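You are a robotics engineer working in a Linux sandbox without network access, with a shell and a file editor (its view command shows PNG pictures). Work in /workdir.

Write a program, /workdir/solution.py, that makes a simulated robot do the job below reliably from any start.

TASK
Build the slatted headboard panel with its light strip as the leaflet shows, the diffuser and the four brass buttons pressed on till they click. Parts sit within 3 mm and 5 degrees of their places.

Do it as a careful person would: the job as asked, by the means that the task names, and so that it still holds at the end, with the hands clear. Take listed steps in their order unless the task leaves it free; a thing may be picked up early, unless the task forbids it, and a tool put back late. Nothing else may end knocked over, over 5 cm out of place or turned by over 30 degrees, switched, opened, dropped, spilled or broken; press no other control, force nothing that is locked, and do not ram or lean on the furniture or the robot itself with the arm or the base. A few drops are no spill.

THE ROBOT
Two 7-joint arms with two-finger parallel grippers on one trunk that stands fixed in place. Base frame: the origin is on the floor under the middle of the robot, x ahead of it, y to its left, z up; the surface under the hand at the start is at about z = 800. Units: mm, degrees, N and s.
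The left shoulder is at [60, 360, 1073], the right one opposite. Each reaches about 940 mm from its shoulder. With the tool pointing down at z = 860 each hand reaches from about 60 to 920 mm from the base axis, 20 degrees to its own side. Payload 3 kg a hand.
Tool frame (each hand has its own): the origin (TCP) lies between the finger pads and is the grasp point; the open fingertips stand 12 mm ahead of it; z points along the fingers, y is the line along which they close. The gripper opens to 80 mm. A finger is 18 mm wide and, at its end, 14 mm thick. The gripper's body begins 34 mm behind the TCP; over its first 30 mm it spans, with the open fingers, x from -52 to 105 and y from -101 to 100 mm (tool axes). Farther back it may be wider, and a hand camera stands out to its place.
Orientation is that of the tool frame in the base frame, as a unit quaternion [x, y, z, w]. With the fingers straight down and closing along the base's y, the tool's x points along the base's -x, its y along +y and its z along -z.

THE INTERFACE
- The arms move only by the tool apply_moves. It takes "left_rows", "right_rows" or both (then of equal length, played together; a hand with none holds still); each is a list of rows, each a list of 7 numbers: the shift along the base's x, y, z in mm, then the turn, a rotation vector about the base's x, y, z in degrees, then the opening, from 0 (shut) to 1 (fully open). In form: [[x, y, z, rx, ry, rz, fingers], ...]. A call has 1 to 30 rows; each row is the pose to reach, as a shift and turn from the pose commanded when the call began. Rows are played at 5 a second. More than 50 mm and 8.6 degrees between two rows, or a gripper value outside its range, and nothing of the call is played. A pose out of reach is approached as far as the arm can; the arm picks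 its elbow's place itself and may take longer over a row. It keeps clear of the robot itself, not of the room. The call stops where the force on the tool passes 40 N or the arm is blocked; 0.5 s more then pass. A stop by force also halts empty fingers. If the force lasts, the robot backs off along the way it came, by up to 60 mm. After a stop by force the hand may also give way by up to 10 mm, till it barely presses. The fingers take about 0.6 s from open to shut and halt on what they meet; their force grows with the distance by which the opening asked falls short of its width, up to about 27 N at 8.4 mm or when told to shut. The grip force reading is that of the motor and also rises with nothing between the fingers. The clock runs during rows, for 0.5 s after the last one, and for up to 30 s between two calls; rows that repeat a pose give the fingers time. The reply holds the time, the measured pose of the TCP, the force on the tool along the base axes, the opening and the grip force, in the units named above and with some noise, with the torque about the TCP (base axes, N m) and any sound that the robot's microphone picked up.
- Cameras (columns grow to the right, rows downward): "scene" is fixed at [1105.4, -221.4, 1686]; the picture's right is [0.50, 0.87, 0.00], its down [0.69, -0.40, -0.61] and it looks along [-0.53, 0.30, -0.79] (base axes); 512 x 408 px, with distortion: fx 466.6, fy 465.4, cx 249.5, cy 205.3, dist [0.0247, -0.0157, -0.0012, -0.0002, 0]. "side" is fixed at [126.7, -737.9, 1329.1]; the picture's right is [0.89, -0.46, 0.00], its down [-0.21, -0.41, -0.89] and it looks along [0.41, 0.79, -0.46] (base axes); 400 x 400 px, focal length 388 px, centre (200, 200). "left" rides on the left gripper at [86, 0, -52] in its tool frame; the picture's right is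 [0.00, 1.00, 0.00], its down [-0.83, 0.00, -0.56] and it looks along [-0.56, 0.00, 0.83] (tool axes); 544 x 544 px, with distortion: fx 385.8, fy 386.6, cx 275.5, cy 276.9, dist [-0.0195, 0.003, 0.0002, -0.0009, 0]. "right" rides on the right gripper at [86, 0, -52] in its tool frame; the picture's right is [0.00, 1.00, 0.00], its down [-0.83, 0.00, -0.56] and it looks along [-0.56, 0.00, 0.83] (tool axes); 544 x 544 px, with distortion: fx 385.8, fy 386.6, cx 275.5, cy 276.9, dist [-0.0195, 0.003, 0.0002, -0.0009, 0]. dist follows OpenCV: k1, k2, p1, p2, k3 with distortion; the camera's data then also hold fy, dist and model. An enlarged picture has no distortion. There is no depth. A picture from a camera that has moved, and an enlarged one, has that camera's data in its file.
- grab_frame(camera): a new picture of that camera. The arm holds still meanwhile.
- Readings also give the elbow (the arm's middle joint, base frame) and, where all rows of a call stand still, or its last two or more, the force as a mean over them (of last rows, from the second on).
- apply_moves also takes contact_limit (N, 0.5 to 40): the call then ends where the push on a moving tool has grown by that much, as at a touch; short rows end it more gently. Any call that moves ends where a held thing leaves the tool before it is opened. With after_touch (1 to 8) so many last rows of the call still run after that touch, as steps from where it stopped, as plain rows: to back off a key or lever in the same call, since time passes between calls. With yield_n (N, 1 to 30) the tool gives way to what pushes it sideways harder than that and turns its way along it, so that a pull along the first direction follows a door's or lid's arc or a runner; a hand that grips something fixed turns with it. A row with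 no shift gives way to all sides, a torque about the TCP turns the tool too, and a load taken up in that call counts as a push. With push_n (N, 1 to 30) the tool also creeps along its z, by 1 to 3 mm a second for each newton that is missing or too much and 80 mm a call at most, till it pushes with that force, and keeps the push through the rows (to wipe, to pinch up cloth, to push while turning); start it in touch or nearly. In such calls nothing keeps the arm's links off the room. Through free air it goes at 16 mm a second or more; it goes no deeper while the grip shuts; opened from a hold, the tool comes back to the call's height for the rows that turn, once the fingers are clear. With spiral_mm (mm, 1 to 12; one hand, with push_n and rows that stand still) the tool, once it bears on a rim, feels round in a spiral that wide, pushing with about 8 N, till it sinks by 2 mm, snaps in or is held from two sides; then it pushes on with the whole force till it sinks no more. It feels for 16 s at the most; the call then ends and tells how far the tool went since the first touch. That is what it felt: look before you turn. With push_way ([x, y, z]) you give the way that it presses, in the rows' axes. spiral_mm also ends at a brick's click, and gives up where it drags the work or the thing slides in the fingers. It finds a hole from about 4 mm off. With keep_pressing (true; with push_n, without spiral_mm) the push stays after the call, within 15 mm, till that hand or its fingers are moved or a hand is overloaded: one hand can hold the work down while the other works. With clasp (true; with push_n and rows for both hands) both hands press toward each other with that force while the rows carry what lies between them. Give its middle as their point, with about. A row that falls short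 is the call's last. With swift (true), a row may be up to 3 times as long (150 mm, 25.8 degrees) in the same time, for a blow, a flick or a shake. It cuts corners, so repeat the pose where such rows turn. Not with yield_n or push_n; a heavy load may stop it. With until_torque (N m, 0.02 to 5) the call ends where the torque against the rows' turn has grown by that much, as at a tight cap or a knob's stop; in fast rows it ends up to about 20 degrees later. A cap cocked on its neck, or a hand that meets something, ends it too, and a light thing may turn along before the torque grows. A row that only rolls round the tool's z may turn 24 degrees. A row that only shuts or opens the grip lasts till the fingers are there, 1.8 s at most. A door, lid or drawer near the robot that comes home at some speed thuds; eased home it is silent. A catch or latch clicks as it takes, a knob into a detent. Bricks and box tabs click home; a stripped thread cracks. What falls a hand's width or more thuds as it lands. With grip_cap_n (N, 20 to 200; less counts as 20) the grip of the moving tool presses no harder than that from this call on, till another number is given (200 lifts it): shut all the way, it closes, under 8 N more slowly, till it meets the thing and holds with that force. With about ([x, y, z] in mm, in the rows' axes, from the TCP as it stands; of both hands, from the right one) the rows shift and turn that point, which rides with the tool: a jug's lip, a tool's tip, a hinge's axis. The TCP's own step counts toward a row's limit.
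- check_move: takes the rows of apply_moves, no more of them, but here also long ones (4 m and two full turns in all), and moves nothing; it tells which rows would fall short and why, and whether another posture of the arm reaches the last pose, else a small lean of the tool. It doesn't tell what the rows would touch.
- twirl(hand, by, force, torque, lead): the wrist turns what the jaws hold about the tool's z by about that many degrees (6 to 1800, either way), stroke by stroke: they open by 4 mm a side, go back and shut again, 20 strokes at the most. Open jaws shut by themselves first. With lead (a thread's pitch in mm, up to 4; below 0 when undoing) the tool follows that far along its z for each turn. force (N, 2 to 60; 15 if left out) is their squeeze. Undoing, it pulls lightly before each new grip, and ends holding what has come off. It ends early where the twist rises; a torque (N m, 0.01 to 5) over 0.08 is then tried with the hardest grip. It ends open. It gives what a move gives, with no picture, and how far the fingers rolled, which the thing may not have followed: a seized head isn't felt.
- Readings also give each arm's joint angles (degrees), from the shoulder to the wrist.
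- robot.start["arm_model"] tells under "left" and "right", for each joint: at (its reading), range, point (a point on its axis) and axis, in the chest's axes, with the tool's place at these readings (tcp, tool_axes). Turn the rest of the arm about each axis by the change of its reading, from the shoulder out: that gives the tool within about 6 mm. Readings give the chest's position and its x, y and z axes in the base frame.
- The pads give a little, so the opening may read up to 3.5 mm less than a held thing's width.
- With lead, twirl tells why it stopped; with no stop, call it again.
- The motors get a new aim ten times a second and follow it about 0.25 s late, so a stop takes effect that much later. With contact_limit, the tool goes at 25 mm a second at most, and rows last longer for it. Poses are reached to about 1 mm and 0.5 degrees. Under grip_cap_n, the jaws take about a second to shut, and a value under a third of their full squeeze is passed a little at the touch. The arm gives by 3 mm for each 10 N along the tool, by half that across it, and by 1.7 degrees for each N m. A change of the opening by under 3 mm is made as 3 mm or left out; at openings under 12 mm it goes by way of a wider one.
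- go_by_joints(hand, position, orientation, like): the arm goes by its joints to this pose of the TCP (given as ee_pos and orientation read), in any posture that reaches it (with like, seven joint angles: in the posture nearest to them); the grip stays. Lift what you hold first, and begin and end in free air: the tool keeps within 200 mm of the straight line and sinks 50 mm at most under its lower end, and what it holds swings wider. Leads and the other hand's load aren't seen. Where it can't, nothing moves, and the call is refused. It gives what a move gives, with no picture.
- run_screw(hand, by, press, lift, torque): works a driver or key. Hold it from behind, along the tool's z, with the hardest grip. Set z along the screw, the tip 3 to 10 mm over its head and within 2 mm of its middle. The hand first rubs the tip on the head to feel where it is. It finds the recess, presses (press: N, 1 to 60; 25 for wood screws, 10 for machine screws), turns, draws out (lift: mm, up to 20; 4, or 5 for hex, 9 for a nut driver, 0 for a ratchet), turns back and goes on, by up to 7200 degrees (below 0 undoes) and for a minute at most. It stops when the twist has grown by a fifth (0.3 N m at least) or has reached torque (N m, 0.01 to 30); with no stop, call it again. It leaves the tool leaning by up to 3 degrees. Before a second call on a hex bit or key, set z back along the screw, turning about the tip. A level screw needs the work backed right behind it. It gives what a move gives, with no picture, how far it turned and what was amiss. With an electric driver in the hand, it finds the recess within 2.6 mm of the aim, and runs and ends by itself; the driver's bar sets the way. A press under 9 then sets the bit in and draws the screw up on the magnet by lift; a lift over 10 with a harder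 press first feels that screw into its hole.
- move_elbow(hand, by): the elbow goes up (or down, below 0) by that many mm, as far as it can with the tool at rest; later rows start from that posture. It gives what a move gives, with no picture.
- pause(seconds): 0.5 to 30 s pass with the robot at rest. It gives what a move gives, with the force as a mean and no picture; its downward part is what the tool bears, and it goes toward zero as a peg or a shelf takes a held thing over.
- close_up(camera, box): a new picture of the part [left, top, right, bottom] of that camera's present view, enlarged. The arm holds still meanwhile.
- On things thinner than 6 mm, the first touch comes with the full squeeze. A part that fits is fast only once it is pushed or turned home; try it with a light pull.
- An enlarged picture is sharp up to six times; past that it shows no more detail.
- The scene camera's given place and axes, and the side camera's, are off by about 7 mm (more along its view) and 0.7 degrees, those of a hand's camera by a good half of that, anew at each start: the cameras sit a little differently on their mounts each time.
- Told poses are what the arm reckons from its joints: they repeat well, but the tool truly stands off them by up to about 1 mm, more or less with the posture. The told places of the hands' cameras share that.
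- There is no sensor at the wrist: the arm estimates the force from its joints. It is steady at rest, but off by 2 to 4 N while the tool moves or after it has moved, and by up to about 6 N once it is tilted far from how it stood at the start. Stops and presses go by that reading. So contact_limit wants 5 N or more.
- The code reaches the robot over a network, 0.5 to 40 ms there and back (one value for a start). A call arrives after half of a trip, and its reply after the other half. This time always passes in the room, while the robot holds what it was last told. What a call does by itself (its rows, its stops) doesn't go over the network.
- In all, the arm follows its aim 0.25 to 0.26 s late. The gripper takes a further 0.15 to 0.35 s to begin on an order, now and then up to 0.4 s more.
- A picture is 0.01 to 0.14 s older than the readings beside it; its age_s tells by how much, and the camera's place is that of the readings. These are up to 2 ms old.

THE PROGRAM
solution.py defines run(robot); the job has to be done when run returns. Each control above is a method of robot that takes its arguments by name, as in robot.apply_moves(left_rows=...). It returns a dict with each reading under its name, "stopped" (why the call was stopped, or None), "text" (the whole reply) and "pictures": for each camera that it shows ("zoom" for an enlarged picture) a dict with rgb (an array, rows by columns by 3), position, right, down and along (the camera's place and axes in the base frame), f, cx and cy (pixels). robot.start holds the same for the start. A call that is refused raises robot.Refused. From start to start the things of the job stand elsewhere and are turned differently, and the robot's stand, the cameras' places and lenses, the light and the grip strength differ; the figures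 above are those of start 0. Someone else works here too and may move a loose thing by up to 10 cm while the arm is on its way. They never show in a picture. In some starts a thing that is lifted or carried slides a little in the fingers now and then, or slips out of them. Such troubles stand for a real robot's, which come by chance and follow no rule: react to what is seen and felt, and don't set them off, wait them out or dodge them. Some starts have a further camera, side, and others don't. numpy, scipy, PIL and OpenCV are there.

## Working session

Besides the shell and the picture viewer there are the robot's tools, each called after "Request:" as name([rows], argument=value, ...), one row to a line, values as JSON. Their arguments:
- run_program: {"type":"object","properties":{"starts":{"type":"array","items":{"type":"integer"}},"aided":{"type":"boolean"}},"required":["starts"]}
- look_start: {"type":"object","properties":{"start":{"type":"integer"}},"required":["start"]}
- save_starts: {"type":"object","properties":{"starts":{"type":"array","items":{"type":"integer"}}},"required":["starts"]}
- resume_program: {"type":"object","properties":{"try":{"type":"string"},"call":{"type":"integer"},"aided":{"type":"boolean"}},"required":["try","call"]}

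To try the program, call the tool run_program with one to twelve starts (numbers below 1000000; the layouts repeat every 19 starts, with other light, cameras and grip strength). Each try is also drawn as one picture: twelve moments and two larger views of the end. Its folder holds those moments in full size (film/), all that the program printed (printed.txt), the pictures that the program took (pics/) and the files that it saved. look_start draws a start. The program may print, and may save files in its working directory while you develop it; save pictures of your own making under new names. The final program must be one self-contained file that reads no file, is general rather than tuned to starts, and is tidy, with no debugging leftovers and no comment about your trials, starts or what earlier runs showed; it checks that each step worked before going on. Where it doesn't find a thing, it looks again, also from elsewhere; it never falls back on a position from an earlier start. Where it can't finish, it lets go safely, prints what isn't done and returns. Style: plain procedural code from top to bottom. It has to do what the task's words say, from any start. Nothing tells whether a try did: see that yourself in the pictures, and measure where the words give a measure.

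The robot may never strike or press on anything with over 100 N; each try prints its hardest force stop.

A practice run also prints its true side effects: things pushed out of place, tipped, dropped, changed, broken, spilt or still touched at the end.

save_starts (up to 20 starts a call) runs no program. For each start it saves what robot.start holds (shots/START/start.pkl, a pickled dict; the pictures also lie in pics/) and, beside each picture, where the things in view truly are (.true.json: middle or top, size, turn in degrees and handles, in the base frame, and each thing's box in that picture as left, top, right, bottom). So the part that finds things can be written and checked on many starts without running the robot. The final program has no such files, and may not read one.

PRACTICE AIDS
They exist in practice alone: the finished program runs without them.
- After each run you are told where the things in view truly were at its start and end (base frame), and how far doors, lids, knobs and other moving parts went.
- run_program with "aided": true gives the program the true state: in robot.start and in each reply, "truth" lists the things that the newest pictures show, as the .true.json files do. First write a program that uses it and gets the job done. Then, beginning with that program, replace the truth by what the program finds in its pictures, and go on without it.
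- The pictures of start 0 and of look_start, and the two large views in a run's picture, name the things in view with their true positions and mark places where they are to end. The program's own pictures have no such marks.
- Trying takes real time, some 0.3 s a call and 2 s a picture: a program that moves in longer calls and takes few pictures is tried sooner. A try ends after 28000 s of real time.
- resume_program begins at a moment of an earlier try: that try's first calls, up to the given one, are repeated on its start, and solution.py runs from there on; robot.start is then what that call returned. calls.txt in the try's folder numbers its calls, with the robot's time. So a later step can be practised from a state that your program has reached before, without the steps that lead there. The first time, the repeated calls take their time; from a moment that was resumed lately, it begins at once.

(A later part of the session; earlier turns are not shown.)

View /workdir/runs/032_start150/film.png

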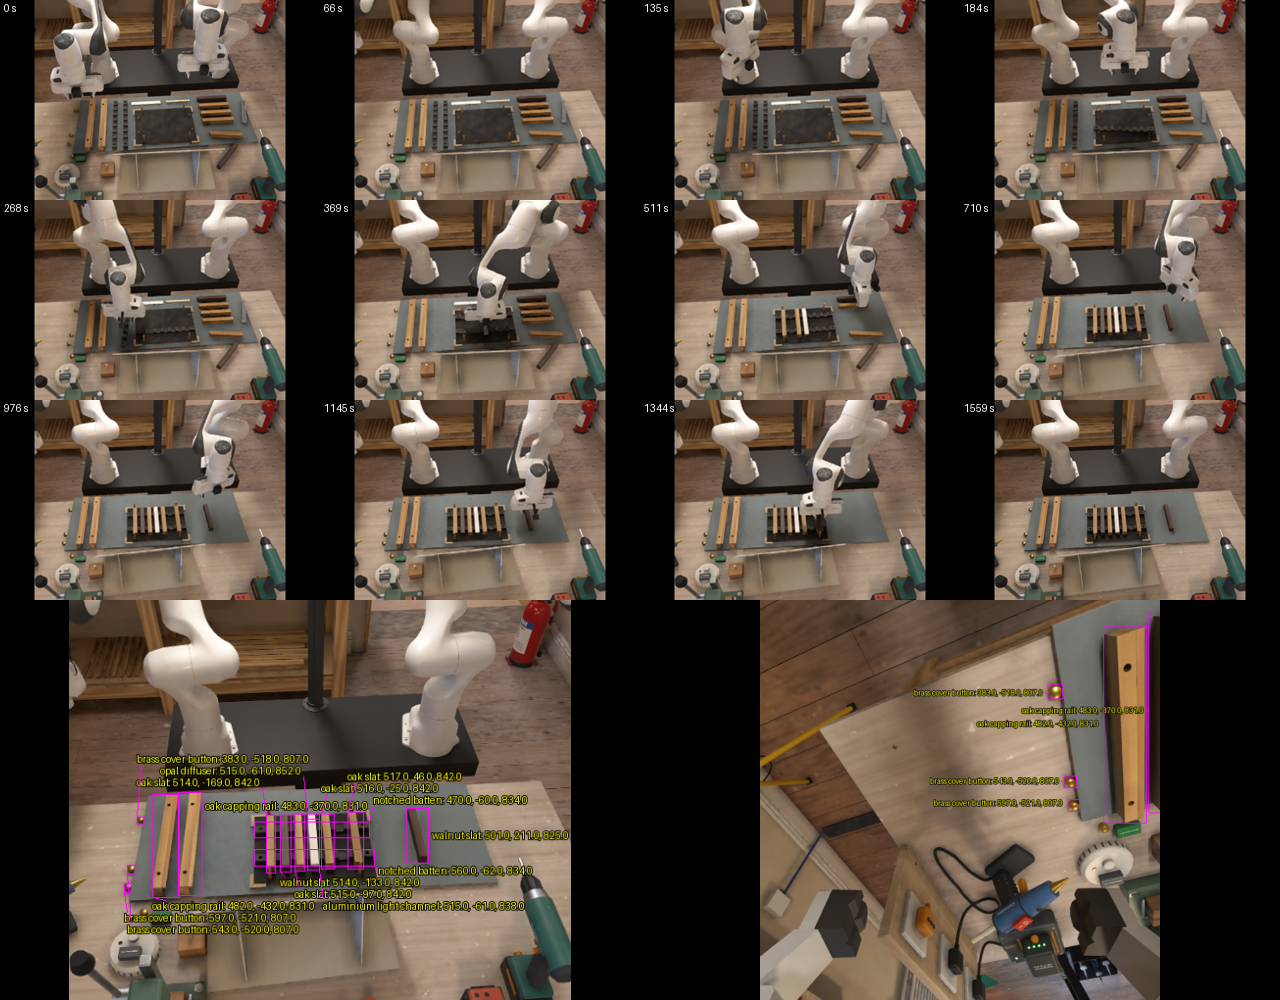

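```bash
cd /workdir; ls; wc -l src/*; ls -d *032* tries/* 2>/dev/null | tail -20
```

```text
build.py
d1.py
d2.py
d3.py
dbg.py
e1.py
e2.py
e3.py
e4.py
ed.py
lay.py
lib0.py
lib1.py
lib2.py
m1.py
m2.py
m3.py
m4.py
off.py
p1.py
p2.py
p3.py
p4.py
p5.py
p6.py
patch.py
pics
runs
shots
solution.py
src
start0
steps.py
summ.py
sv.py
sv2.py
t1.py
t10.py
t11.py
t12.py
t13.py
t14.py
t15.py
t16.py
t17.py
t18.py
t19.py
t2.py
t20.py
t21.py
t22.py
t23.py
t24.py
t25.py
t26.py
t27.py
t28.py
t29.py
t3.py
t30.py
t31.py
t32.py
t33.py
t34.py
t35.py
t36.py
t37.py
t38.py
t39.py
t4.py
t40.py
t41.py
t5.py
t6.py
t7.py
t8.py
t9.py
tidy1.py
tools.py
unused.py
v
x_drag.py
x_drill.py
x_drop.py
x_exp.py
x_gun.py
x_short.py
x_unw.py
    78 src/a_base.py
   179 src/b_shapes.py
   207 src/c_fit.py
    61 src/d_panel.py
   280 src/e_find.py
    72 src/f_buttons.py
   276 src/g_arm.py
   267 src/h_survey.py
   250 src/i_plan.py
   240 src/j_handle.py
   187 src/k_seat.py
    60 src/z_run.py
  2157 total
```

```bash
cd /workdir; cat src/k_seat.py src/z_run.py
```

```text
# ---------------------------------------------------------------- seating the parts
# For each kind: how far above its seat it first meets what takes it, and how far above its seat it may be let go.

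ENTRY = {'batten': 14, 'channel': 15, 'strip': 5.5, 'diffuser': 6,
         'oak slat': 15, 'walnut slat': 15, 'rail': 48, 'button': 10}
RELEASE = {**{kind: 2.6 for kind in ENTRY}, 'button': 4.75}
RAIL_STOP = 11  # the slats stop the fingers this high; from there a rail slides down its dowels
CLICKING = ('diffuser', 'button')


def find_assembly(views, part):
    """Where the panel, with all that is seated on it, lies in these views."""
    SHAPES['assembly'] = assembly_shape([other for other in STATE['parts'] if other['placed'] and other is not part])
    pose = fit_pose(views, 'assembly', np.eye(4), (2, 2, 0.5, 0.1, 0.1, 0.2), [part])
    dbg('  assembly', (pose @ part['pose'] - part['pose'])[:3, 3], heading(pose[:, 0]), share(support(views, 'assembly', pose, [part])[0]))  #DBG
    return pose if share(support(views, 'assembly', pose, [part])[0]) > 0.4 else np.eye(4)


def hover(hand, part, pose):
    """Brings the held part down to this pose as exactly as the arm can. Returns whether the way was free."""
    tool = pose @ inverse(part['hold'])
    move(hand, [shift(z=height_over(hand, part, pose)) @ tool])
    if not move(hand, [shift(z=1.5) @ tool], 5, contact_limit=9):
        return False
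    for rise in (0, 1.5, 0):
        move(hand, [shift(z=rise) @ tool], 15)
        miss = (tool_pose(hand) @ part['hold'] - pose)[:2, 3]
        if length(miss) < 0.4:
            break
    dbg('  hover miss', miss)  #DBG
    return True


def feel_in(hand, part, goal, radius):
    """Feels round for the seat with a light push, then eases back to its middle."""
    play(hand, [STATE['aim'][hand]] * 2, push_n=8, spiral_mm=radius, push_way=[0, 0, -1])
    STATE['aim'][hand] = tool_pose(hand)
    dbg('  FELT', (tool_pose(hand) @ part['hold'] - goal)[:3, 3], reading(hand, 'force'), [l[-30:] for l in dbg_text() if 'since' in l])  #DBG
    miss = goal - STATE['aim'][hand] @ part['hold']
    move(hand, [shift(*miss[:2, 3]) @ STATE['aim'][hand]], 1, contact_limit=15)


def suits_seat(hand, part):
    """Whether the part is held by its sides from above, near its middle, and not too deep for its seat."""
    kind, tool, size = part['kind'], inverse(part['hold']), SHAPES[part['kind']]['size']
    depth = size[2] / 2 - apply(tool, [(-9, 0, 12), (9, 0, 12)])[:, 2].min()
    return (-4 < reading(hand, 'finger_gap') - size[1] < 2 and tilt_of(DOWN @ part['hold']) < 42
            and abs(tool[2, 1]) < 0.12 and abs(tool[0, 3]) < 62 and depth < GRASPS[kind][0][0] + 3)


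def seat_part(hand, part, seat):
    """Puts the held part into its seat and lets go. Returns whether it was let go there."""
    kind = part['kind']
    for radius in (2, 3, 4):
        view = carry(hand, part, shift(z=ENTRY[kind] + 22) @ seat) and measure_hold(hand, part)
        if view and kind in ('channel', 'oak slat', 'walnut slat'):
            part['hold'] = inverse(view['tool']) @ likelier_way_up([view], kind, part['pose'])
        if view and not suits_seat(hand, part): dbg('  UNSUITED', tilt_of(DOWN @ part['hold']), part['hold'][:3, 3], reading(hand, 'finger_gap'))  #DBG
        if not view or not suits_seat(hand, part):
            return False
        found = np.eye(4) if kind == 'button' else find_assembly([view], part)
        aim = shift(*(found @ seat - seat)[:2, 3]) @ seat @ turn(z=heading(found[:, 0]))
        aim = dbg_offset(aim, kind, radius - 2)  #DBG
        goal = shift(z=RAIL_STOP * (kind == 'rail')) @ aim
        if hover(hand, part, shift(z=ENTRY[kind] + 2.5) @ aim) and lower(hand, part, goal, 12) > RELEASE[kind]:
            if is_held(hand, part) and height_over(hand, part, aim) < ENTRY[kind] + 3:
                feel_in(hand, part, goal, radius)
        if not still_held(hand, part):
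            return False
        if height_over(hand, part, goal) < RELEASE[kind]:
            let_go(hand, part, 3.5)
            part['pose'] = seat
            return True
        dbg('  NOT IN', height_over(hand, part, goal))  #DBG
        if not lift(hand, part, ENTRY[kind] + 22 - height_over(hand, part, aim)):
            break
    return False


def press(point, limits):
    """Presses on the point with shut fingers, harder each time, till a click is heard."""
    clicks, options = STATE['clicks'], fingertip_poses([point + [0, 0, 15]], obstacles())
    if not options:
        return
    costs = [200 * (hand != STATE['hand']) + apart(tool, STATE['aim'][hand])[1] for hand, tool in options]
    hand, tool = options[np.argmin(costs)]
    tool = shift(z=-15) @ tool
    if touch_down(hand, tool):
        for limit in limits:
            if STATE['clicks'] == clicks:
                move(hand, [shift(z=-14) @ tool], 2, contact_limit=limit)
                dbg('  press', limit, tool_pose(hand)[2, 3] - 12 - point[2], reading(hand, 'force'))  #DBG
        back_off(hand)


def off_seat(kind, pose, seat):
    """How far the corners of a part in this pose lie from where they belong: sideways, and in all."""
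    if kind == 'button':
        corners, seats = np.array([(0, 0, -7.5), (0, 0, 7.5)]), [seat]
    else:
        corners, seats = lattice(*[(-0.5, 0.5)] * 3) * SHAPES[kind]['size'], equal_poses(kind, seat)
    misses = [apply(pose, corners) - apply(each, corners) for each in seats]
    return min((length(miss[:, :2]).max(), length(miss).max()) for miss in misses)


def check_seated(part, seat):
    """Looks at a part that is about in its seat. Returns whether it sits there."""
    kind = part['kind']
    distance = max(0.9 * SHAPES[kind]['size'][0] + 60, 150)
    views = look(looking_hand(seat[:3, 3]), seat[:3, 3], [(distance, -40, 28), (distance, 40, 28)])
    assembly, others = find_assembly(views, part), neighbours(part)
    dbg_check(views, part, seat)  #DBG
    views, part['clarity'] = edge_views(kind, views), 0.0
    for start, nod in ((seat, 0.6), (shift(z=4) @ seat, 3)):
        pose = fit_pose(views, kind, assembly @ start, (1.5, 1, 1.5 + nod, 1, nod, 0.5 * (kind != 'button')), others)
        merit = share(support(views, kind, pose, others)[0])
        if merit > part['clarity'] + 0.05:
            part['pose'], part['clarity'] = inverse(assembly) @ pose, merit
    dbg('  seated', kind, (part['pose'] - seat)[:3, 3], turn_vector(part['pose'] @ inverse(seat)), part['clarity'], off_seat(kind, part['pose'], seat)[1])  #DBG
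    return part['clarity'] > 0.55 and off_seat(kind, part['pose'], seat)[1] < 3.3


def press_home(part, seat, clicks):
    """Presses on a part that has yet to click, or doesn't sit right. Returns whether it is home."""
    kind = part['kind']
    top = apply(seat, [0, -5 * (kind == 'rail'), SHAPES[kind]['size'][2] / 2])
    for limits in ((16, 26), (26, 34)) if kind in CLICKING else ((), (12,)):
        if limits and STATE['clicks'] == clicks:
            press(top, limits)
        if kind in CLICKING and STATE['clicks'] > clicks:
            return True
        if check_seated(part, seat) and kind not in CLICKING:
            return True
        if part['clarity'] < 0.55 or off_seat(kind, part['pose'], seat)[0] > 3.5:
            break
    return False


def bring(part, seat):
    """Takes a part to its seat, or else nearer to being seated. Returns whether it was let go in the seat."""
    kind, grasp = part['kind'], plan_pick(part, seat)
    if grasp is None or len(part['misses']) % 4 == 3:
        make_room(part, seat)
        return False
    if not pick(part, grasp):
        return False
    for _ in range(2 * (kind != 'button' and length(part['hold'][:2, 3]) > 40)):
        if is_upright(kind, DOWN @ part['hold']) or not hand_over(STATE['hand'], part):
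            break
    hand = STATE['hand']
    if is_held(hand, part) and suits_seat(hand, part):
        goal = best_goal(hand, part['hold'], equal_poses(kind, seat), part['width'], seat_maps(part))[0]
        if goal is not None and seat_part(hand, part, goal):
            return True
        if goal is not None and is_held(hand, part):
            put_aside(hand, part, seat)
            scan((0, 0), 360)
    if 'width' in part and still_held(hand, part):
        put_aside(hand, part, seat)
    return False


def clear_panel(kind, seat):
    """Takes stray parts of other kinds off the panel."""
    for stray in loose_parts():
        if stray['kind'] != kind and over_panel(stray['pose'][:3, 3]):
            part = inspect(stray)
            if part and over_panel(part['pose'][:3, 3]):
                move_aside(part, seat)


def install(kind, seat):
    """Finds a part of this kind and puts it into the seat. Returns whether it sits there."""
    clicks, pressed = STATE['clicks'], False
    for _ in range(16):
        clear_panel(kind, seat)
        part = locate(kind, seat)
        if part is None:
            return False
        fell_in = not pressed and is_upright(kind, part['pose']) and off_seat(kind, part['pose'], seat)[0] < 3
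        pressed = fell_in or bring(part, seat)
        if pressed and press_home(part, seat, clicks):
            part.update(pose=seat, placed=True)
            return True
    return False


# ---------------------------------------------------------------- the job, in the leaflet's order

STEPS = ([('batten', shift(x, 0, 10) @ turn(z=90)) for x in (45, -45)]
         + [('channel', shift(z=14.2)), ('strip', shift(z=23.8)), ('diffuser', shift(z=28.3))]
         + [('oak slat', shift(0, notch * NOTCH_PITCH, 18.7)) for notch in (-3, -1, 1, 3)]
         + [('walnut slat', shift(0, notch * NOTCH_PITCH, 18.7)) for notch in (-2, 2)]
         + [('rail', shift(88 * way, 0, 19) @ turn(z=90 * way)) for way in (1, -1)]
         + [('button', shift(x, y, 45.5)) for x, y in TALL_DOWELS])
COVERED = ('channel', 'strip')


def begin(robot):
    STATE.update({'robot': robot, 'reply': robot.start, 'hand': 'left', 'clicks': 0, 'tint': {},
                  'fixed': [], 'screens': [], 'parts': [], 'clutter': np.full(MAP_CELLS, TABLE_LEVEL, np.float32),
                  'frame': {hand: np.eye(4) for hand in HANDS}, 'mount': {hand: np.eye(4) for hand in HANDS},
                  'opening': {hand: 80 for hand in HANDS}})
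    STATE['aim'] = {hand: tool_pose(hand) for hand in HANDS}


def unseen_parts():
    """A last look over the work. Returns the kinds of the seated parts that it doesn't show in their seats."""
    views = look(STATE['hand'], (0, 0, 30), [(330, -40, 22), (330, 40, 22)])
    unseen = []
    for part in STATE['parts']:
        values = refit(views, part)[1] if part['placed'] and part['kind'] not in COVERED else ()
        dbg('  last look', part['kind'], len(values), share(np.array(values)))  #DBG
        if len(values) > 25 and values.mean() < 0.3:
            unseen.append(part['kind'])
    return unseen


def clear_hands():
    """Sets down what a hand still holds, and takes both hands out of the way."""
    for hand in (STATE['hand'], other_hand(STATE['hand'])):
        with suppress(STATE['robot'].Refused):
            STATE['aim'][hand] = tool_pose(hand)
            for part in loose_parts():
                if hand == STATE['hand'] and is_held(hand, part):
                    put_aside(hand, part, np.eye(4))
            park(hand)


def run(robot):
    begin(robot)
    left_to_do, unseen = list(STEPS), []
    first = dbg_resume(); del left_to_do[:first or 0]  #DBG
    try:
        if survey():
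            while left_to_do:
                if dbg_checkpoint(len(STEPS) - len(left_to_do)): return  #DBG
                if not install(*left_to_do[0]):
                    break
                del left_to_do[0]
            unseen = unseen_parts()
    except robot.Refused as refusal:
        print('The robot refused a move:', refusal)
    clear_hands()
    dbg_checkpoint(len(STEPS) - len(left_to_do), True)  #DBG
    if left_to_do or unseen:
        print('Not done:', ', '.join(unseen + [kind for kind, _ in left_to_do]))
```

```bash
cd /workdir; cat src/a_base.py src/b_shapes.py src/c_fit.py src/d_panel.py
```

```text
"""Builds the slatted headboard panel with its light strip.

Lengths are in mm, angles in degrees and poses are 4 x 4 matrices. Once the panel is found,
all poses are given in its frame: origin in the middle of its top face, x away from the robot.
A part's own frame lies in the middle of its bounding box, x along the part and z up.
"""
from contextlib import suppress
from itertools import compress, islice, product

import cv2
import numpy as np
from scipy.ndimage import gaussian_filter1d, maximum_filter1d, percentile_filter
from scipy.spatial.transform import Rotation

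HANDS = ('left', 'right')
SIDE = {'left': 1, 'right': -1}
BOARD_LEVEL = -12.0
TABLE_LEVEL = -24.0
SHORT_DOWELS = [(x, y) for x in (-45, 45) for y in (-133, 133)]
TALL_DOWELS = [(x, y) for x in (-93, 93) for y in (-110, 110)]
NOTCH_PITCH = 36.0
WANTED = {'batten': 2, 'channel': 1, 'strip': 1, 'diffuser': 1, 'oak slat': 4, 'walnut slat': 2, 'rail': 2, 'button': 4}

STATE = {}


# ---------------------------------------------------------------- poses

def shift(x=0.0, y=0.0, z=0.0):
    pose = np.eye(4)
    pose[:3, 3] = x, y, z
    return pose


def turn(x=0.0, y=0.0, z=0.0):
    """The pose that turns by this rotation vector."""
    pose = np.eye(4)
    pose[:3, :3] = Rotation.from_rotvec([x, y, z], degrees=True).as_matrix()
    return pose


def twist(values):
    return shift(*values[:3]) @ turn(*values[3:6])


def turn_vector(pose):
    return Rotation.from_matrix(pose[:3, :3]).as_rotvec(degrees=True)


def inverse(pose):
    return np.linalg.inv(pose)


def apply(pose, points):
    return np.asarray(points, float) @ pose[:3, :3].T + pose[:3, 3]


def length(vector):
    return np.linalg.norm(vector, axis=-1)


def heading(vector):
    return np.degrees(np.arctan2(vector[1], vector[0]))


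def tilt_of(pose):
    return np.degrees(np.arccos(np.clip(pose[2, 2], -1, 1)))


def apart(a, b):
    """Distance and angle between two poses."""
    return length(a[:3, 3] - b[:3, 3]), length(turn_vector(a @ inverse(b)))


def lattice(*axes):
    return np.stack(np.meshgrid(*axes, indexing='ij'), -1).reshape(-1, len(axes)).astype(float)


# ---------------------------------------------------------------- shapes
# An edge is a list of samples (point, direction); a box is (low corner, high corner).

def line(a, b):
    a, b = np.array(a, float), np.array(b, float)
    span = length(b - a)
    count = int(np.ceil(span / (3 if span < 45 else 6)))
    steps = (np.arange(count)[:, None] + 0.75) / (count + 0.5)
    return np.hstack([a + (b - a) * steps, np.tile((b - a) / span, (count, 1))])


def outline(corners):
    return [line(a, b) for a, b in zip(corners, corners[1:] + corners[:1])]


def rectangle(x, y, z, middle=0.0):
    return outline([(middle - x, -y, z), (middle + x, -y, z), (middle + x, y, z), (middle - x, y, z)])


def circle(x, y, z, radius, count=12):
    angle = np.arange(count) * 2 * np.pi / count
    cos, sin, zero = np.cos(angle), np.sin(angle), np.zeros(count)
    return np.stack([x + radius * cos, y + radius * sin, z + zero, -sin, cos, zero], 1)


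def prism(profile, half):
    """The edges of an (x, z) profile drawn out along y."""
    edges = [line((x, -half, z), (x, half, z)) for x, z in profile]
    for y in (-half, half):
        edges += outline([(x, y, z) for x, z in profile])
    return edges


def box(x0, x1, y0, y1, z0, z1):
    return np.array([[x0, y0, z0], [x1, y1, z1]], float)


def make_shape(size, edges, boxes, posts=()):
    """Posts are upright cylinders (x, y, radius, foot, top), whose outline depends on the view."""
    return {'size': np.array(size, float), 'edges': np.vstack(edges), 'boxes': np.array(boxes), 'posts': posts}


def bridge_shape(height, groove):
    """A slat or the channel: a bar with two notches underneath."""
    top, foot, notch = height / 2, -height / 2, 4 - height / 2
    underside = [(80, foot), (56.5, foot), (56.5, notch), (33.5, notch), (33.5, foot)]
    edges = prism([(-80, top), (80, top)] + underside + [(-x, z) for x, z in underside[::-1]], 10)
    boxes = [box(a, b, -10, 10, foot, top - groove) for a, b in ((-80, -56.5), (-33.5, 33.5), (56.5, 80))]
    boxes.append(box(-80, 80, -10, 10, notch, top - groove))
    if groove:
        edges += rectangle(65.5, 6.5, top) + rectangle(65.5, 6.5, top - groove)
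        boxes += [box(-80, 80, a, a + 3.5, notch, top) for a in (-10, 6.5)]
        boxes += [box(a, a + 14.5, -10, 10, notch, top) for a in (-80, 65.5)]
    return make_shape((160, 20, height), edges, boxes)


def batten_shape():
    profile, teeth, last = [(-147.5, -10), (-147.5, 10)], [], -147.5
    for notch in range(-3, 4):
        a, b = notch * NOTCH_PITCH - 10.3, notch * NOTCH_PITCH + 10.3
        profile += [(a - 1.5, 10), (a, 8.5), (a, 0), (b, 0), (b, 8.5), (b + 1.5, 10)]
        teeth.append(box(last, a, -11, 11, -10, 8.5))
        last = b
    edges = prism(profile + [(147.5, 10), (147.5, -10)], 11)
    edges += [circle(x, 0, z, 4.5) for x in (-133, 133) for z in (-10, 10)]
    teeth.append(box(last, 147.5, -11, 11, -10, 8.5))
    crowns = [tooth + [[1.5, 0, 0], [-1.5, 0, 1.5]] for tooth in teeth]
    return make_shape((295, 22, 20), edges, [box(-147.5, 147.5, -11, 11, -10, 0)] + teeth + crowns)


def rail_shape():
    """The lip points along +y."""
    edges = np.vstack(prism([(-16, -19), (-16, 19), (16, 19), (16, 15), (6, 15), (6, -19)], 150))
    holes = [circle(x, -5, z, 4.5, 16) for x in (-110, 110) for z in (-19, 19)]
    return make_shape((300, 32, 38), [edges[:, [1, 0, 2, 4, 3, 5]]] + holes,
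                      [box(-150, 150, -16, 6, -19, 19), box(-150, 150, -16, 16, 15, 19)])


def plain_shape(size, marks):
    x, y, z = np.array(size) / 2
    return make_shape(size, prism([(-x, -z), (-x, z), (x, z), (x, -z)], y) + marks, [box(-x, x, -y, y, -z, z)])


def panel_shape():
    """The frame lies in the middle of the top face."""
    posts = [(x, y, 4, 0, 11) for x, y in SHORT_DOWELS] + [(x, y, 4, 0, 45) for x, y in TALL_DOWELS]
    tips = [circle(x, y, top + 3, 2.4, 8) for x, y, _, _, top in posts]
    boxes = [box(x - 2.8, x + 2.8, y - 2.8, y + 2.8, 0, top) for x, y, _, _, top in posts]
    return make_shape((210, 300, 12), rectangle(105, 150, 0) + tips, boxes + [box(-105, 105, -150, 150, -12, 0)], posts)


def jig_shape():
    """The work board and the four corners that hold the panel, in the panel's frame."""
    corner = (box(75, 116, 150, 161, BOARD_LEVEL, 0), box(105, 116, 120, 161, BOARD_LEVEL, 0))
    corners = [np.sort(part * [x, y, 1], 0) for part in corner for x in (-1, 1) for y in (-1, 1)]
    return make_shape((340, 900, 12), rectangle(170, 450, BOARD_LEVEL, -40),
                      [box(-210, 130, -450, 450, TABLE_LEVEL, BOARD_LEVEL)] + corners)


def leaflet_shape():
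    """The leaning card with its ruled boxes, and its foot plate. The frame lies in the middle of the lower edge."""
    def on_card(y, up):
        return up * 0.5, y, up * 0.866

    edges = outline([on_card(-210, 7), on_card(210, 7), on_card(210, 304), on_card(-210, 304)])
    edges += [line(on_card(-202, up), on_card(202, up)) for up in (14.5, 102, 190, 278)]
    edges += [line(on_card(y, 15), on_card(y, 278)) for y in (-202, 101, 202)]
    steps = [box(up * 0.5 + 1, 160, -210, 210, 0, up * 0.866) for up in range(8, 305, 8)]
    return make_shape((160, 420, 264), edges, steps + [box(4, 200, -210, 210, 0, 3)])


def nose_shape(sections, rims):
    """The round nose of a tool that overhangs the bench. The frame lies in its tip, z along it."""
    posts = [(0, 0, radius, foot, top) for radius, foot, top in sections]
    boxes = [box(-0.7 * radius, 0.7 * radius, -0.7 * radius, 0.7 * radius, foot, top) for radius, foot, top in sections]
    edges = [circle(0, 0, z, radius, 12 + int(1.5 * radius)) for z, radius in rims]
    return make_shape((56, 56, 260), edges, boxes, posts)


def assembly_shape(parts):
    """The panel with these parts in their seats, as one shape."""
    panel = SHAPES['panel']
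    edges, boxes = [panel['edges']], [panel['boxes']]
    for part in parts:
        shape, pose = SHAPES[part['kind']], part['pose']
        edges.append(np.hstack([apply(pose, shape['edges'][:, :3]), shape['edges'][:, 3:] @ pose[:3, :3].T]))
        boxes.append(np.sort(apply(pose, shape['boxes']), 1))
    return make_shape(panel['size'], edges, np.vstack(boxes), panel['posts'])


LED_PLACES = (np.arange(8) - 3.5) * 15
SHAPES = {
    'panel': panel_shape(),
    'jig': jig_shape(),
    'leaflet': leaflet_shape(),
    'drill': nose_shape(((3.2, 0, 45), (20, 45, 100), (28, 100, 260)), ((0, 3.2), (45, 8.5), (92, 20.5), (113, 26))),
    'glue gun': nose_shape(((7, 0, 32), (15, 32, 85), (24, 85, 165), (6, 165, 240)), ((32, 10), (165, 20))),
    'batten': batten_shape(),
    'channel': bridge_shape(18, 5),
    'strip': plain_shape((130, 12, 10.6), [edge for x in LED_PLACES for edge in rectangle(3, 3, 5.6, x)]),
    'diffuser': plain_shape((160, 20, 9), rectangle(65.5, 6.5, -4.5)),
    'oak slat': bridge_shape(27, 0),
    'walnut slat': bridge_shape(27, 0),
    'rail': rail_shape(),
    'button': make_shape((18, 18, 15), [circle(0, 0, -7.5, 9, 28)],
                         [box(-x, x, -y, y, -7.5, 7.5) for x, y in ((8.5, 4), (7, 7), (4, 8.5))]),
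}


def post_edges(eye, x, y, radius, foot, top):
    toward = np.arctan2(eye[1] - y, eye[0] - x)
    spread = np.arccos(min(radius / np.hypot(eye[0] - x, eye[1] - y), 1))
    rims = [(x + radius * np.cos(angle), y + radius * np.sin(angle)) for angle in (toward - spread, toward + spread)]
    return [line((*rim, foot), (*rim, top)) for rim in rims]


def button_edges(eye):
    """What this eye sees of a button: the rims of its base, hole and dome, and its outline."""
    base, shoulder = SHAPES['button']['edges'], circle(0, 0, 3.7, 9, 28)
    outward = base[:, :3] * [1 / 9, 1 / 9, 0]
    side_seen = ((eye - base[:, :3]) * outward).sum(1) > 0
    dome_seen = ((eye - shoulder[:, :3]) * (outward + [0, 0, 1])).sum(1) > 0
    edges = [base[side_seen | (eye[2] < -7.5)], shoulder[side_seen | dome_seen]]
    if np.hypot(*eye[:2]) > 0.2 * length(eye):
        edges += post_edges(eye, 0, 0, 9, -7.5, 3.7)
    if eye[2] < -0.25 * length(eye):
        edges.append(circle(0, 0, -7.5, 4.2, 20))
    axes = np.linalg.svd([eye - [0, 0, -5]])[2][[1, 2, 0]]
    dome = circle(0, 0, 0, 12.5, 40).reshape(-1, 2, 3) @ axes + [[0, 0, -5], [0, 0, 0]]
    return np.vstack(edges + [dome[dome[:, 0, 2] > 4.5].reshape(-1, 6)])


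def finger_boxes(gap):
    """Both fingers in the tool frame."""
    steps = ((14, -6, 12), (18, -15, -6), (22, -24, -15), (26, -34, -24))
    one = [box(-9, 9, gap / 2, gap / 2 + thickness, back, front) for thickness, back, front in steps]
    return np.array(one + [np.sort(part * [1, -1, 1], 0) for part in one])


# ---------------------------------------------------------------- fitting shapes to pictures

def make_view(hand, picture, tool, gap):
    told = shift(*picture['position'])
    left, _, right = np.linalg.svd(np.array([picture['right'], picture['down'], picture['along']]).T)
    told[:3, :3] = left @ right
    told = STATE['frame'][hand] @ told
    image = cv2.GaussianBlur(picture['rgb'].astype(np.float32), (0, 0), 0.7)
    return {'hand': hand, 'told': told, 'eye': told @ STATE['mount'][hand], 'tool': tool, 'gap': gap,
            'image': image, 'faint': 1.5 + 2 * np.median(length(np.diff(image, axis=1))),
            'focal': np.array([picture['f'], picture.get('fy') or picture['f']]),
            'centre': np.array([picture['cx'], picture['cy']]) - 0.5,
            'lens': np.zeros(5) if picture.get('dist') is None else np.array(picture['dist'])}


def pixels(view, points):
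    """Where points given in the camera's frame lie in the picture."""
    x, y = (points[..., axis] / np.maximum(points[..., 2], 1) for axis in (0, 1))
    k1, k2, p1, p2, _ = view['lens']
    square = np.minimum(x * x + y * y, 2)
    scale = 1 + k1 * square + k2 * square ** 2
    bent = [x * scale + 2 * p1 * x * y + p2 * (square + 2 * x * x),
            y * scale + p1 * (square + 2 * y * y) + 2 * p2 * x * y]
    return view['centre'] + view['focal'] * np.stack(bent, -1)


def project(view, points):
    return pixels(view, apply(inverse(view['eye']), points))


def ground_point(view, point, level):
    """Where the line of sight through the point meets this level."""
    eye = view['eye'][:3, 3]
    return eye + (point - eye) * (level - eye[2]) / (point[..., 2:] - eye[2])


def sample(image, spots):
    flat = spots.reshape(len(spots), -1, 2).astype(np.float32)
    values = cv2.remap(image, flat[..., 0], flat[..., 1], cv2.INTER_LINEAR, borderMode=cv2.BORDER_REPLICATE)
    return values.reshape(spots.shape[:-1] + image.shape[2:])


def behind(points, eye, pose, boxes, grow=-0.15):
    """Which points the boxes hide from the eye."""
    start = apply(inverse(pose), points)[:, None]
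    ray = apply(inverse(pose), eye) - start + 1e-9
    a, b = (boxes[:, 0] - grow - start) / ray, (boxes[:, 1] + grow - start) / ray
    return (np.maximum(np.minimum(a, b).max(2), 0) < np.minimum(np.maximum(a, b).min(2), 1)).any(1)


def in_sight(view, points, things=()):
    """Which points are in the picture and hidden neither by the fingers nor by these things."""
    spots, eye = project(view, points), view['eye'][:3, 3]
    seen = (spots.min(1) > 4) & (spots.max(1) < view['image'].shape[0] - 5)
    seen &= ~behind(points, eye, view['tool'], finger_boxes(view['gap'] + 1), 1)
    for thing in things:
        seen &= ~behind(points, eye, thing['pose'], SHAPES[thing['kind']]['boxes'])
    return seen


def visible_edges(view, kind, pose, others):
    """The samples of a shape's edges that this view shows, in the shape's frame."""
    eye, shape = apply(inverse(pose), view['eye'][:3, 3]), SHAPES[kind]
    if kind == 'button':
        edges = button_edges(eye)
    else:
        edges = np.vstack([shape['edges']] + [edge for post in shape['posts'] for edge in post_edges(eye, *post)])
        others = [{'kind': kind, 'pose': pose}, *others]
    ray = eye - edges[:, :3]
    across = length(np.cross(ray, edges[:, 3:])) > 0.25 * length(ray)
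    return edges[across & in_sight(view, apply(pose, edges[:, :3]), others)]


def trace_edges(view, kind, pose, band, others=()):
    """Samples the picture's contrast across each visible edge, band mm to either side."""
    edges = visible_edges(view, kind, pose, others)
    if len(edges) < 3:
        return None
    relative = inverse(view['eye']) @ pose
    points = edges[:, :3]
    spots = pixels(view, apply(relative, points))
    along = pixels(view, apply(relative, points + 0.2 * edges[:, 3:])) - spots
    along /= length(along)[:, None]
    normal = along[:, ::-1] * [-1, 1]
    scale = view['focal'][0] / np.maximum(apply(relative, points)[:, 2], 30)
    half = int(2 * min(max(band * np.median(scale), 2), 70)) + 4
    steps = np.arange(-half - 1, half + 2) / 2
    grid = (spots[:, None, None] + steps[:, None, None] * normal[:, None, None]
            + np.array([-1.5, 0, 1.5])[:, None] * along[:, None, None])
    colours = sample(view['image'], grid).mean(2)
    contrast = length(colours[:, 2:] - colours[:, :-2])
    crest = (contrast / (maximum_filter1d(contrast, 7, axis=1) + 1e-6)) ** 4
    moved = [pixels(view, apply(relative @ twist(0.01 * step), points)) for step in np.eye(6)]
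    slopes = np.stack([((other - spots) * normal).sum(1) / 0.01 for other in moved], 1)
    return {'view': view, 'points': points, 'lengthwise': abs(edges[:, 3]) > 0.99, 'spots': spots, 'normal': normal,
            'scale': scale, 'half': half, 'slopes': slopes, 'contrast': contrast,
            'ridge': crest * contrast ** 2 / (contrast ** 2 + view['faint'] ** 2)}


def nearest_crests(trace, band):
    """Offset in pixels, and weight, of the likeliest crest near each edge sample."""
    contrast, half = trace['contrast'], trace['half']
    steps = np.arange(-half + 1, half) / 2
    peak = (contrast[:, 1:-1] >= contrast[:, 2:]) & (contrast[:, 1:-1] >= contrast[:, :-2])
    width = np.maximum(0.6 * band * trace['scale'], 1.0)[:, None]
    merit = peak * np.minimum(contrast[:, 1:-1], 20) * np.exp(-0.5 * (steps / width) ** 2)
    rows, best = np.arange(len(merit)), merit.argmax(1)
    before, at, after = (contrast[rows, best + step] for step in range(3))
    offset = steps[best] + 0.25 * (before - after) / np.minimum(before - 2 * at + after, -1e-6)
    return offset, (merit.max(1) > 1.2) * np.minimum(at / 12, 1)


def traces_of(views, kind, pose, band, others):
    traces = [trace_edges(view, kind, pose, band, others) for view in views]
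    return [trace for trace in traces if trace]


def search_pose(views, kind, pose, spread, others=()):
    """The pose, within about this spread of shifts and turns, whose edges meet most contrast."""
    spread = np.array(spread, float)
    size = SHAPES[kind]['size']
    sweeps = spread * [1, 1, 1, size[1] / 115, size[0] / 170, size[0] / 170]
    traces = traces_of(views, kind, pose, 2.2 * sweeps.max(), others)
    if not traces:
        return pose
    random = np.random.default_rng(0)
    elite, cover = np.zeros((1, 6)), np.diag(spread ** 2)
    coarseness = min(800 ** (-sweeps.max() / sweeps.sum()), 0.1)
    for stage in range(5 if coarseness > 0.02 else 2):
        tries = elite[random.integers(len(elite), size=800)] + random.multivariate_normal(np.zeros(6), cover, 800)
        tries = np.vstack([elite, tries])
        score = -0.5 * ((tries / (spread + 1e-6)) ** 2).sum(1)
        for trace in traces:
            ridge = gaussian_filter1d(trace['ridge'], max(coarseness * 0.65 ** stage * trace['half'], 1.2), axis=1)
            ridge = np.pad(ridge - ridge.mean(1, keepdims=True), ((0, 0), (1, 1)))
            index = np.clip(2 * trace['slopes'] @ tries.T + trace['half'] + 1.5, 0, ridge.shape[1] - 1).astype(int)
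            score += np.take_along_axis(ridge, index, 1).sum(0)
        elite = tries[np.argsort(-score)[:25]]
        cover = 0.3 * np.cov(elite.T) + 0.1 * cover
    return pose @ twist(elite[0])


def polish_pose(views, kind, pose, spread, others=(), bands=(2, 1.2, 0.8)):
    """Least squares on the nearest crests; the spread says how far the given pose is trusted."""
    firmness, total = 1 / (np.array(spread, float) + 1e-4) ** 2, np.zeros(6)
    for band in bands:
        traces = traces_of(views, kind, pose, band, others)
        if not traces:
            break
        offset, weight = np.hstack([nearest_crests(trace, band) for trace in traces])
        slopes = np.vstack([trace['slopes'] for trace in traces])
        noise = np.hstack([np.maximum(0.2 * band * trace['scale'], 0.4) for trace in traces])
        step = np.zeros(6)
        for _ in range(5):
            trust = weight / (noise ** 2 + (offset - slopes @ step) ** 2) / 4
            step = np.linalg.solve((slopes.T * trust) @ slopes + np.diag(firmness),
                                   slopes.T @ (trust * offset) - firmness * total)
        pose, total = pose @ twist(step), total + step
    return pose


def support(views, kind, pose, others=()):
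    """How clearly (0 to 1) the pictures show each visible edge sample, and which samples run lengthwise."""
    values, lengthwise = [np.zeros(0)], [np.zeros(0, bool)]
    for trace in traces_of(views, kind, pose, 1, others):
        slack = int(round(2 * max(0.75, 0.3 * np.median(trace['scale']))))
        values.append(trace['ridge'][:, trace['half'] - slack:trace['half'] + slack + 1].max(1))
        lengthwise.append(trace['lengthwise'])
    return np.hstack(values), np.hstack(lengthwise)


def share(values):
    """The mean, a little lower where the values are few."""
    return values.sum() / (len(values) + 2)


def clarity(views, kind, pose, others=()):
    """How far the pictures bear out both the long and the short edges of a shape."""
    values, lengthwise = support(views, kind, pose, others)
    return share(values) if kind == 'button' else np.sqrt(share(values[lengthwise]) * share(values[~lengthwise]))


def evidence(views, kind, pose, others=()):
    """Grows with each edge sample that the pictures show, and falls with each that they don't."""
    return (support(views, kind, pose, others)[0] - 0.55).sum()


def likelier_way_up(views, kind, pose, others=()):
    """A bar has much the same outline upside down; only its notches, groove or lamps tell."""
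    flipped = polish_pose(views, kind, pose @ turn(x=180), (0.5, 0.3, 0.3, 0.3, 0.2, 0.2), others)
    return flipped if evidence(views, kind, flipped, others) > max(evidence(views, kind, pose, others), 0) + 8 else pose


def fit_pose(views, kind, pose, spread, others=()):
    return polish_pose(views, kind, search_pose(views, kind, pose, spread, others), spread, others)


def top_view(view, middle, half, step, others=()):
    """The picture laid onto a level square, rows along x. Also returns the points, and which are in sight."""
    offsets = np.arange(-half, half + step / 2, step)
    points = lattice(middle[0] + offsets, middle[1] + offsets, [middle[2]]).reshape(len(offsets), -1, 3)
    coarse = ground_point(view, points[::4, ::4], TABLE_LEVEL)
    seen = in_sight(view, coarse.reshape(-1, 3), others).reshape(coarse.shape[:2]).astype(np.uint8)
    seen = cv2.resize(cv2.erode(seen, None), points.shape[:2], interpolation=cv2.INTER_NEAREST) > 0
    return sample(view['image'], project(view, points)), points, seen


# ---------------------------------------------------------------- the panel and the cameras' mounts

def spot_panel(view, middle):
    """The panel is the dark rectangle with a bright rim. Returns its rough pose, or None."""
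    step, half = 3.0, 420
    image, _, seen = top_view(view, middle, half, step)
    light = np.log(image.mean(2) + 8)
    best_score, best_pose = 0.25, None
    for yaw in range(-90, 90, 3):
        spin = cv2.getRotationMatrix2D((half / step, half / step), -yaw, 1)
        turned, shown = (cv2.warpAffine(layer.astype(np.float32), spin, seen.shape) for layer in (light, seen))
        inner = cv2.blur(turned, (96, 66))
        rough = np.sqrt(np.maximum(cv2.blur(turned ** 2, (96, 66)) - inner ** 2, 0))
        long_rim, short_rim = cv2.blur(turned, (100, 3)), cv2.blur(turned, (3, 70))
        rims = [np.roll(long_rim, away, 0) for away in (-37, 37)] + [np.roll(short_rim, away, 1) for away in (-52, 52)]
        score = (0.5 * np.min(rims, 0) + 0.5 * np.mean(rims, 0) - inner - rough) * (cv2.blur(shown, (104, 74)) > 0.9)
        row, column = np.unravel_index(score.argmax(), score.shape)
        if score.max() > best_score:
            best_score = score.max()
            best_pose = shift(*middle) @ turn(z=yaw) @ shift(row * step - half, column * step - half)
    return best_pose


def calibrate(hand, views, panel):
    """Finds how the hand's camera sits on its mount, and the panel's pose as this hand reckons it."""
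    poses = [fit_pose([view], 'panel', panel, (6, 6, 4, 0.4, 0.4, 0.8)) for view in views]
    good = [support([view], 'panel', pose)[0].sum() > 60 for view, pose in zip(views, poses)]
    views, poses = ([item for item, keep in zip(items, good) if keep] for items in (views, poses))
    if len(views) < 3:
        return None
    mount, place, wobble = [6, 6, 6, 0.6, 0.6, 0.6], [20, 20, 5, 0.02, 0.02, 3], [0.3, 0.3, 0.3, 0.04, 0.04, 0.04]
    spread = np.array(mount + place + wobble * len(views))
    values = np.zeros(len(spread))

    def relative(values, index):
        eye = views[index]['told'] @ twist(values[:6] + values[12 + 6 * index:18 + 6 * index])
        return inverse(eye) @ panel @ twist(values[6:12])

    def offsets(values, traces):
        moved = [pixels(trace['view'], apply(relative(values, index), trace['points'])) - trace['spots']
                 for index, trace in enumerate(traces)]
        return (np.vstack(moved) * np.vstack([trace['normal'] for trace in traces])).sum(1)

    for band in (1.5, 1.5, 1):
        traces = [trace_edges(view, 'panel', pose, band) for view, pose in zip(views, poses)]
        seen, weight = np.hstack([nearest_crests(trace, band) for trace in traces])
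        for noise in (5, 1.5, 0.5, 0.4):
            now = offsets(values, traces)
            slopes = np.stack([(offsets(values + 0.01 * step, traces) - now) / 0.01 for step in np.eye(len(values))], 1)
            miss = now - seen
            trust = weight / (noise ** 2 + miss ** 2) / 2
            values -= np.linalg.solve((slopes.T * trust) @ slopes + np.diag(spread ** -2.0),
                                      slopes.T @ (trust * miss) + values / spread ** 2)
        poses = [view['eye'] @ relative(values, index) for index, view in enumerate(views)]
    STATE['mount'][hand] = twist(values[:6])
    for view in views:
        view['eye'] = view['told'] @ STATE['mount'][hand]
    STATE['dbg'] = values, miss, weight  #DBG
    return panel @ twist(values[6:12])
```

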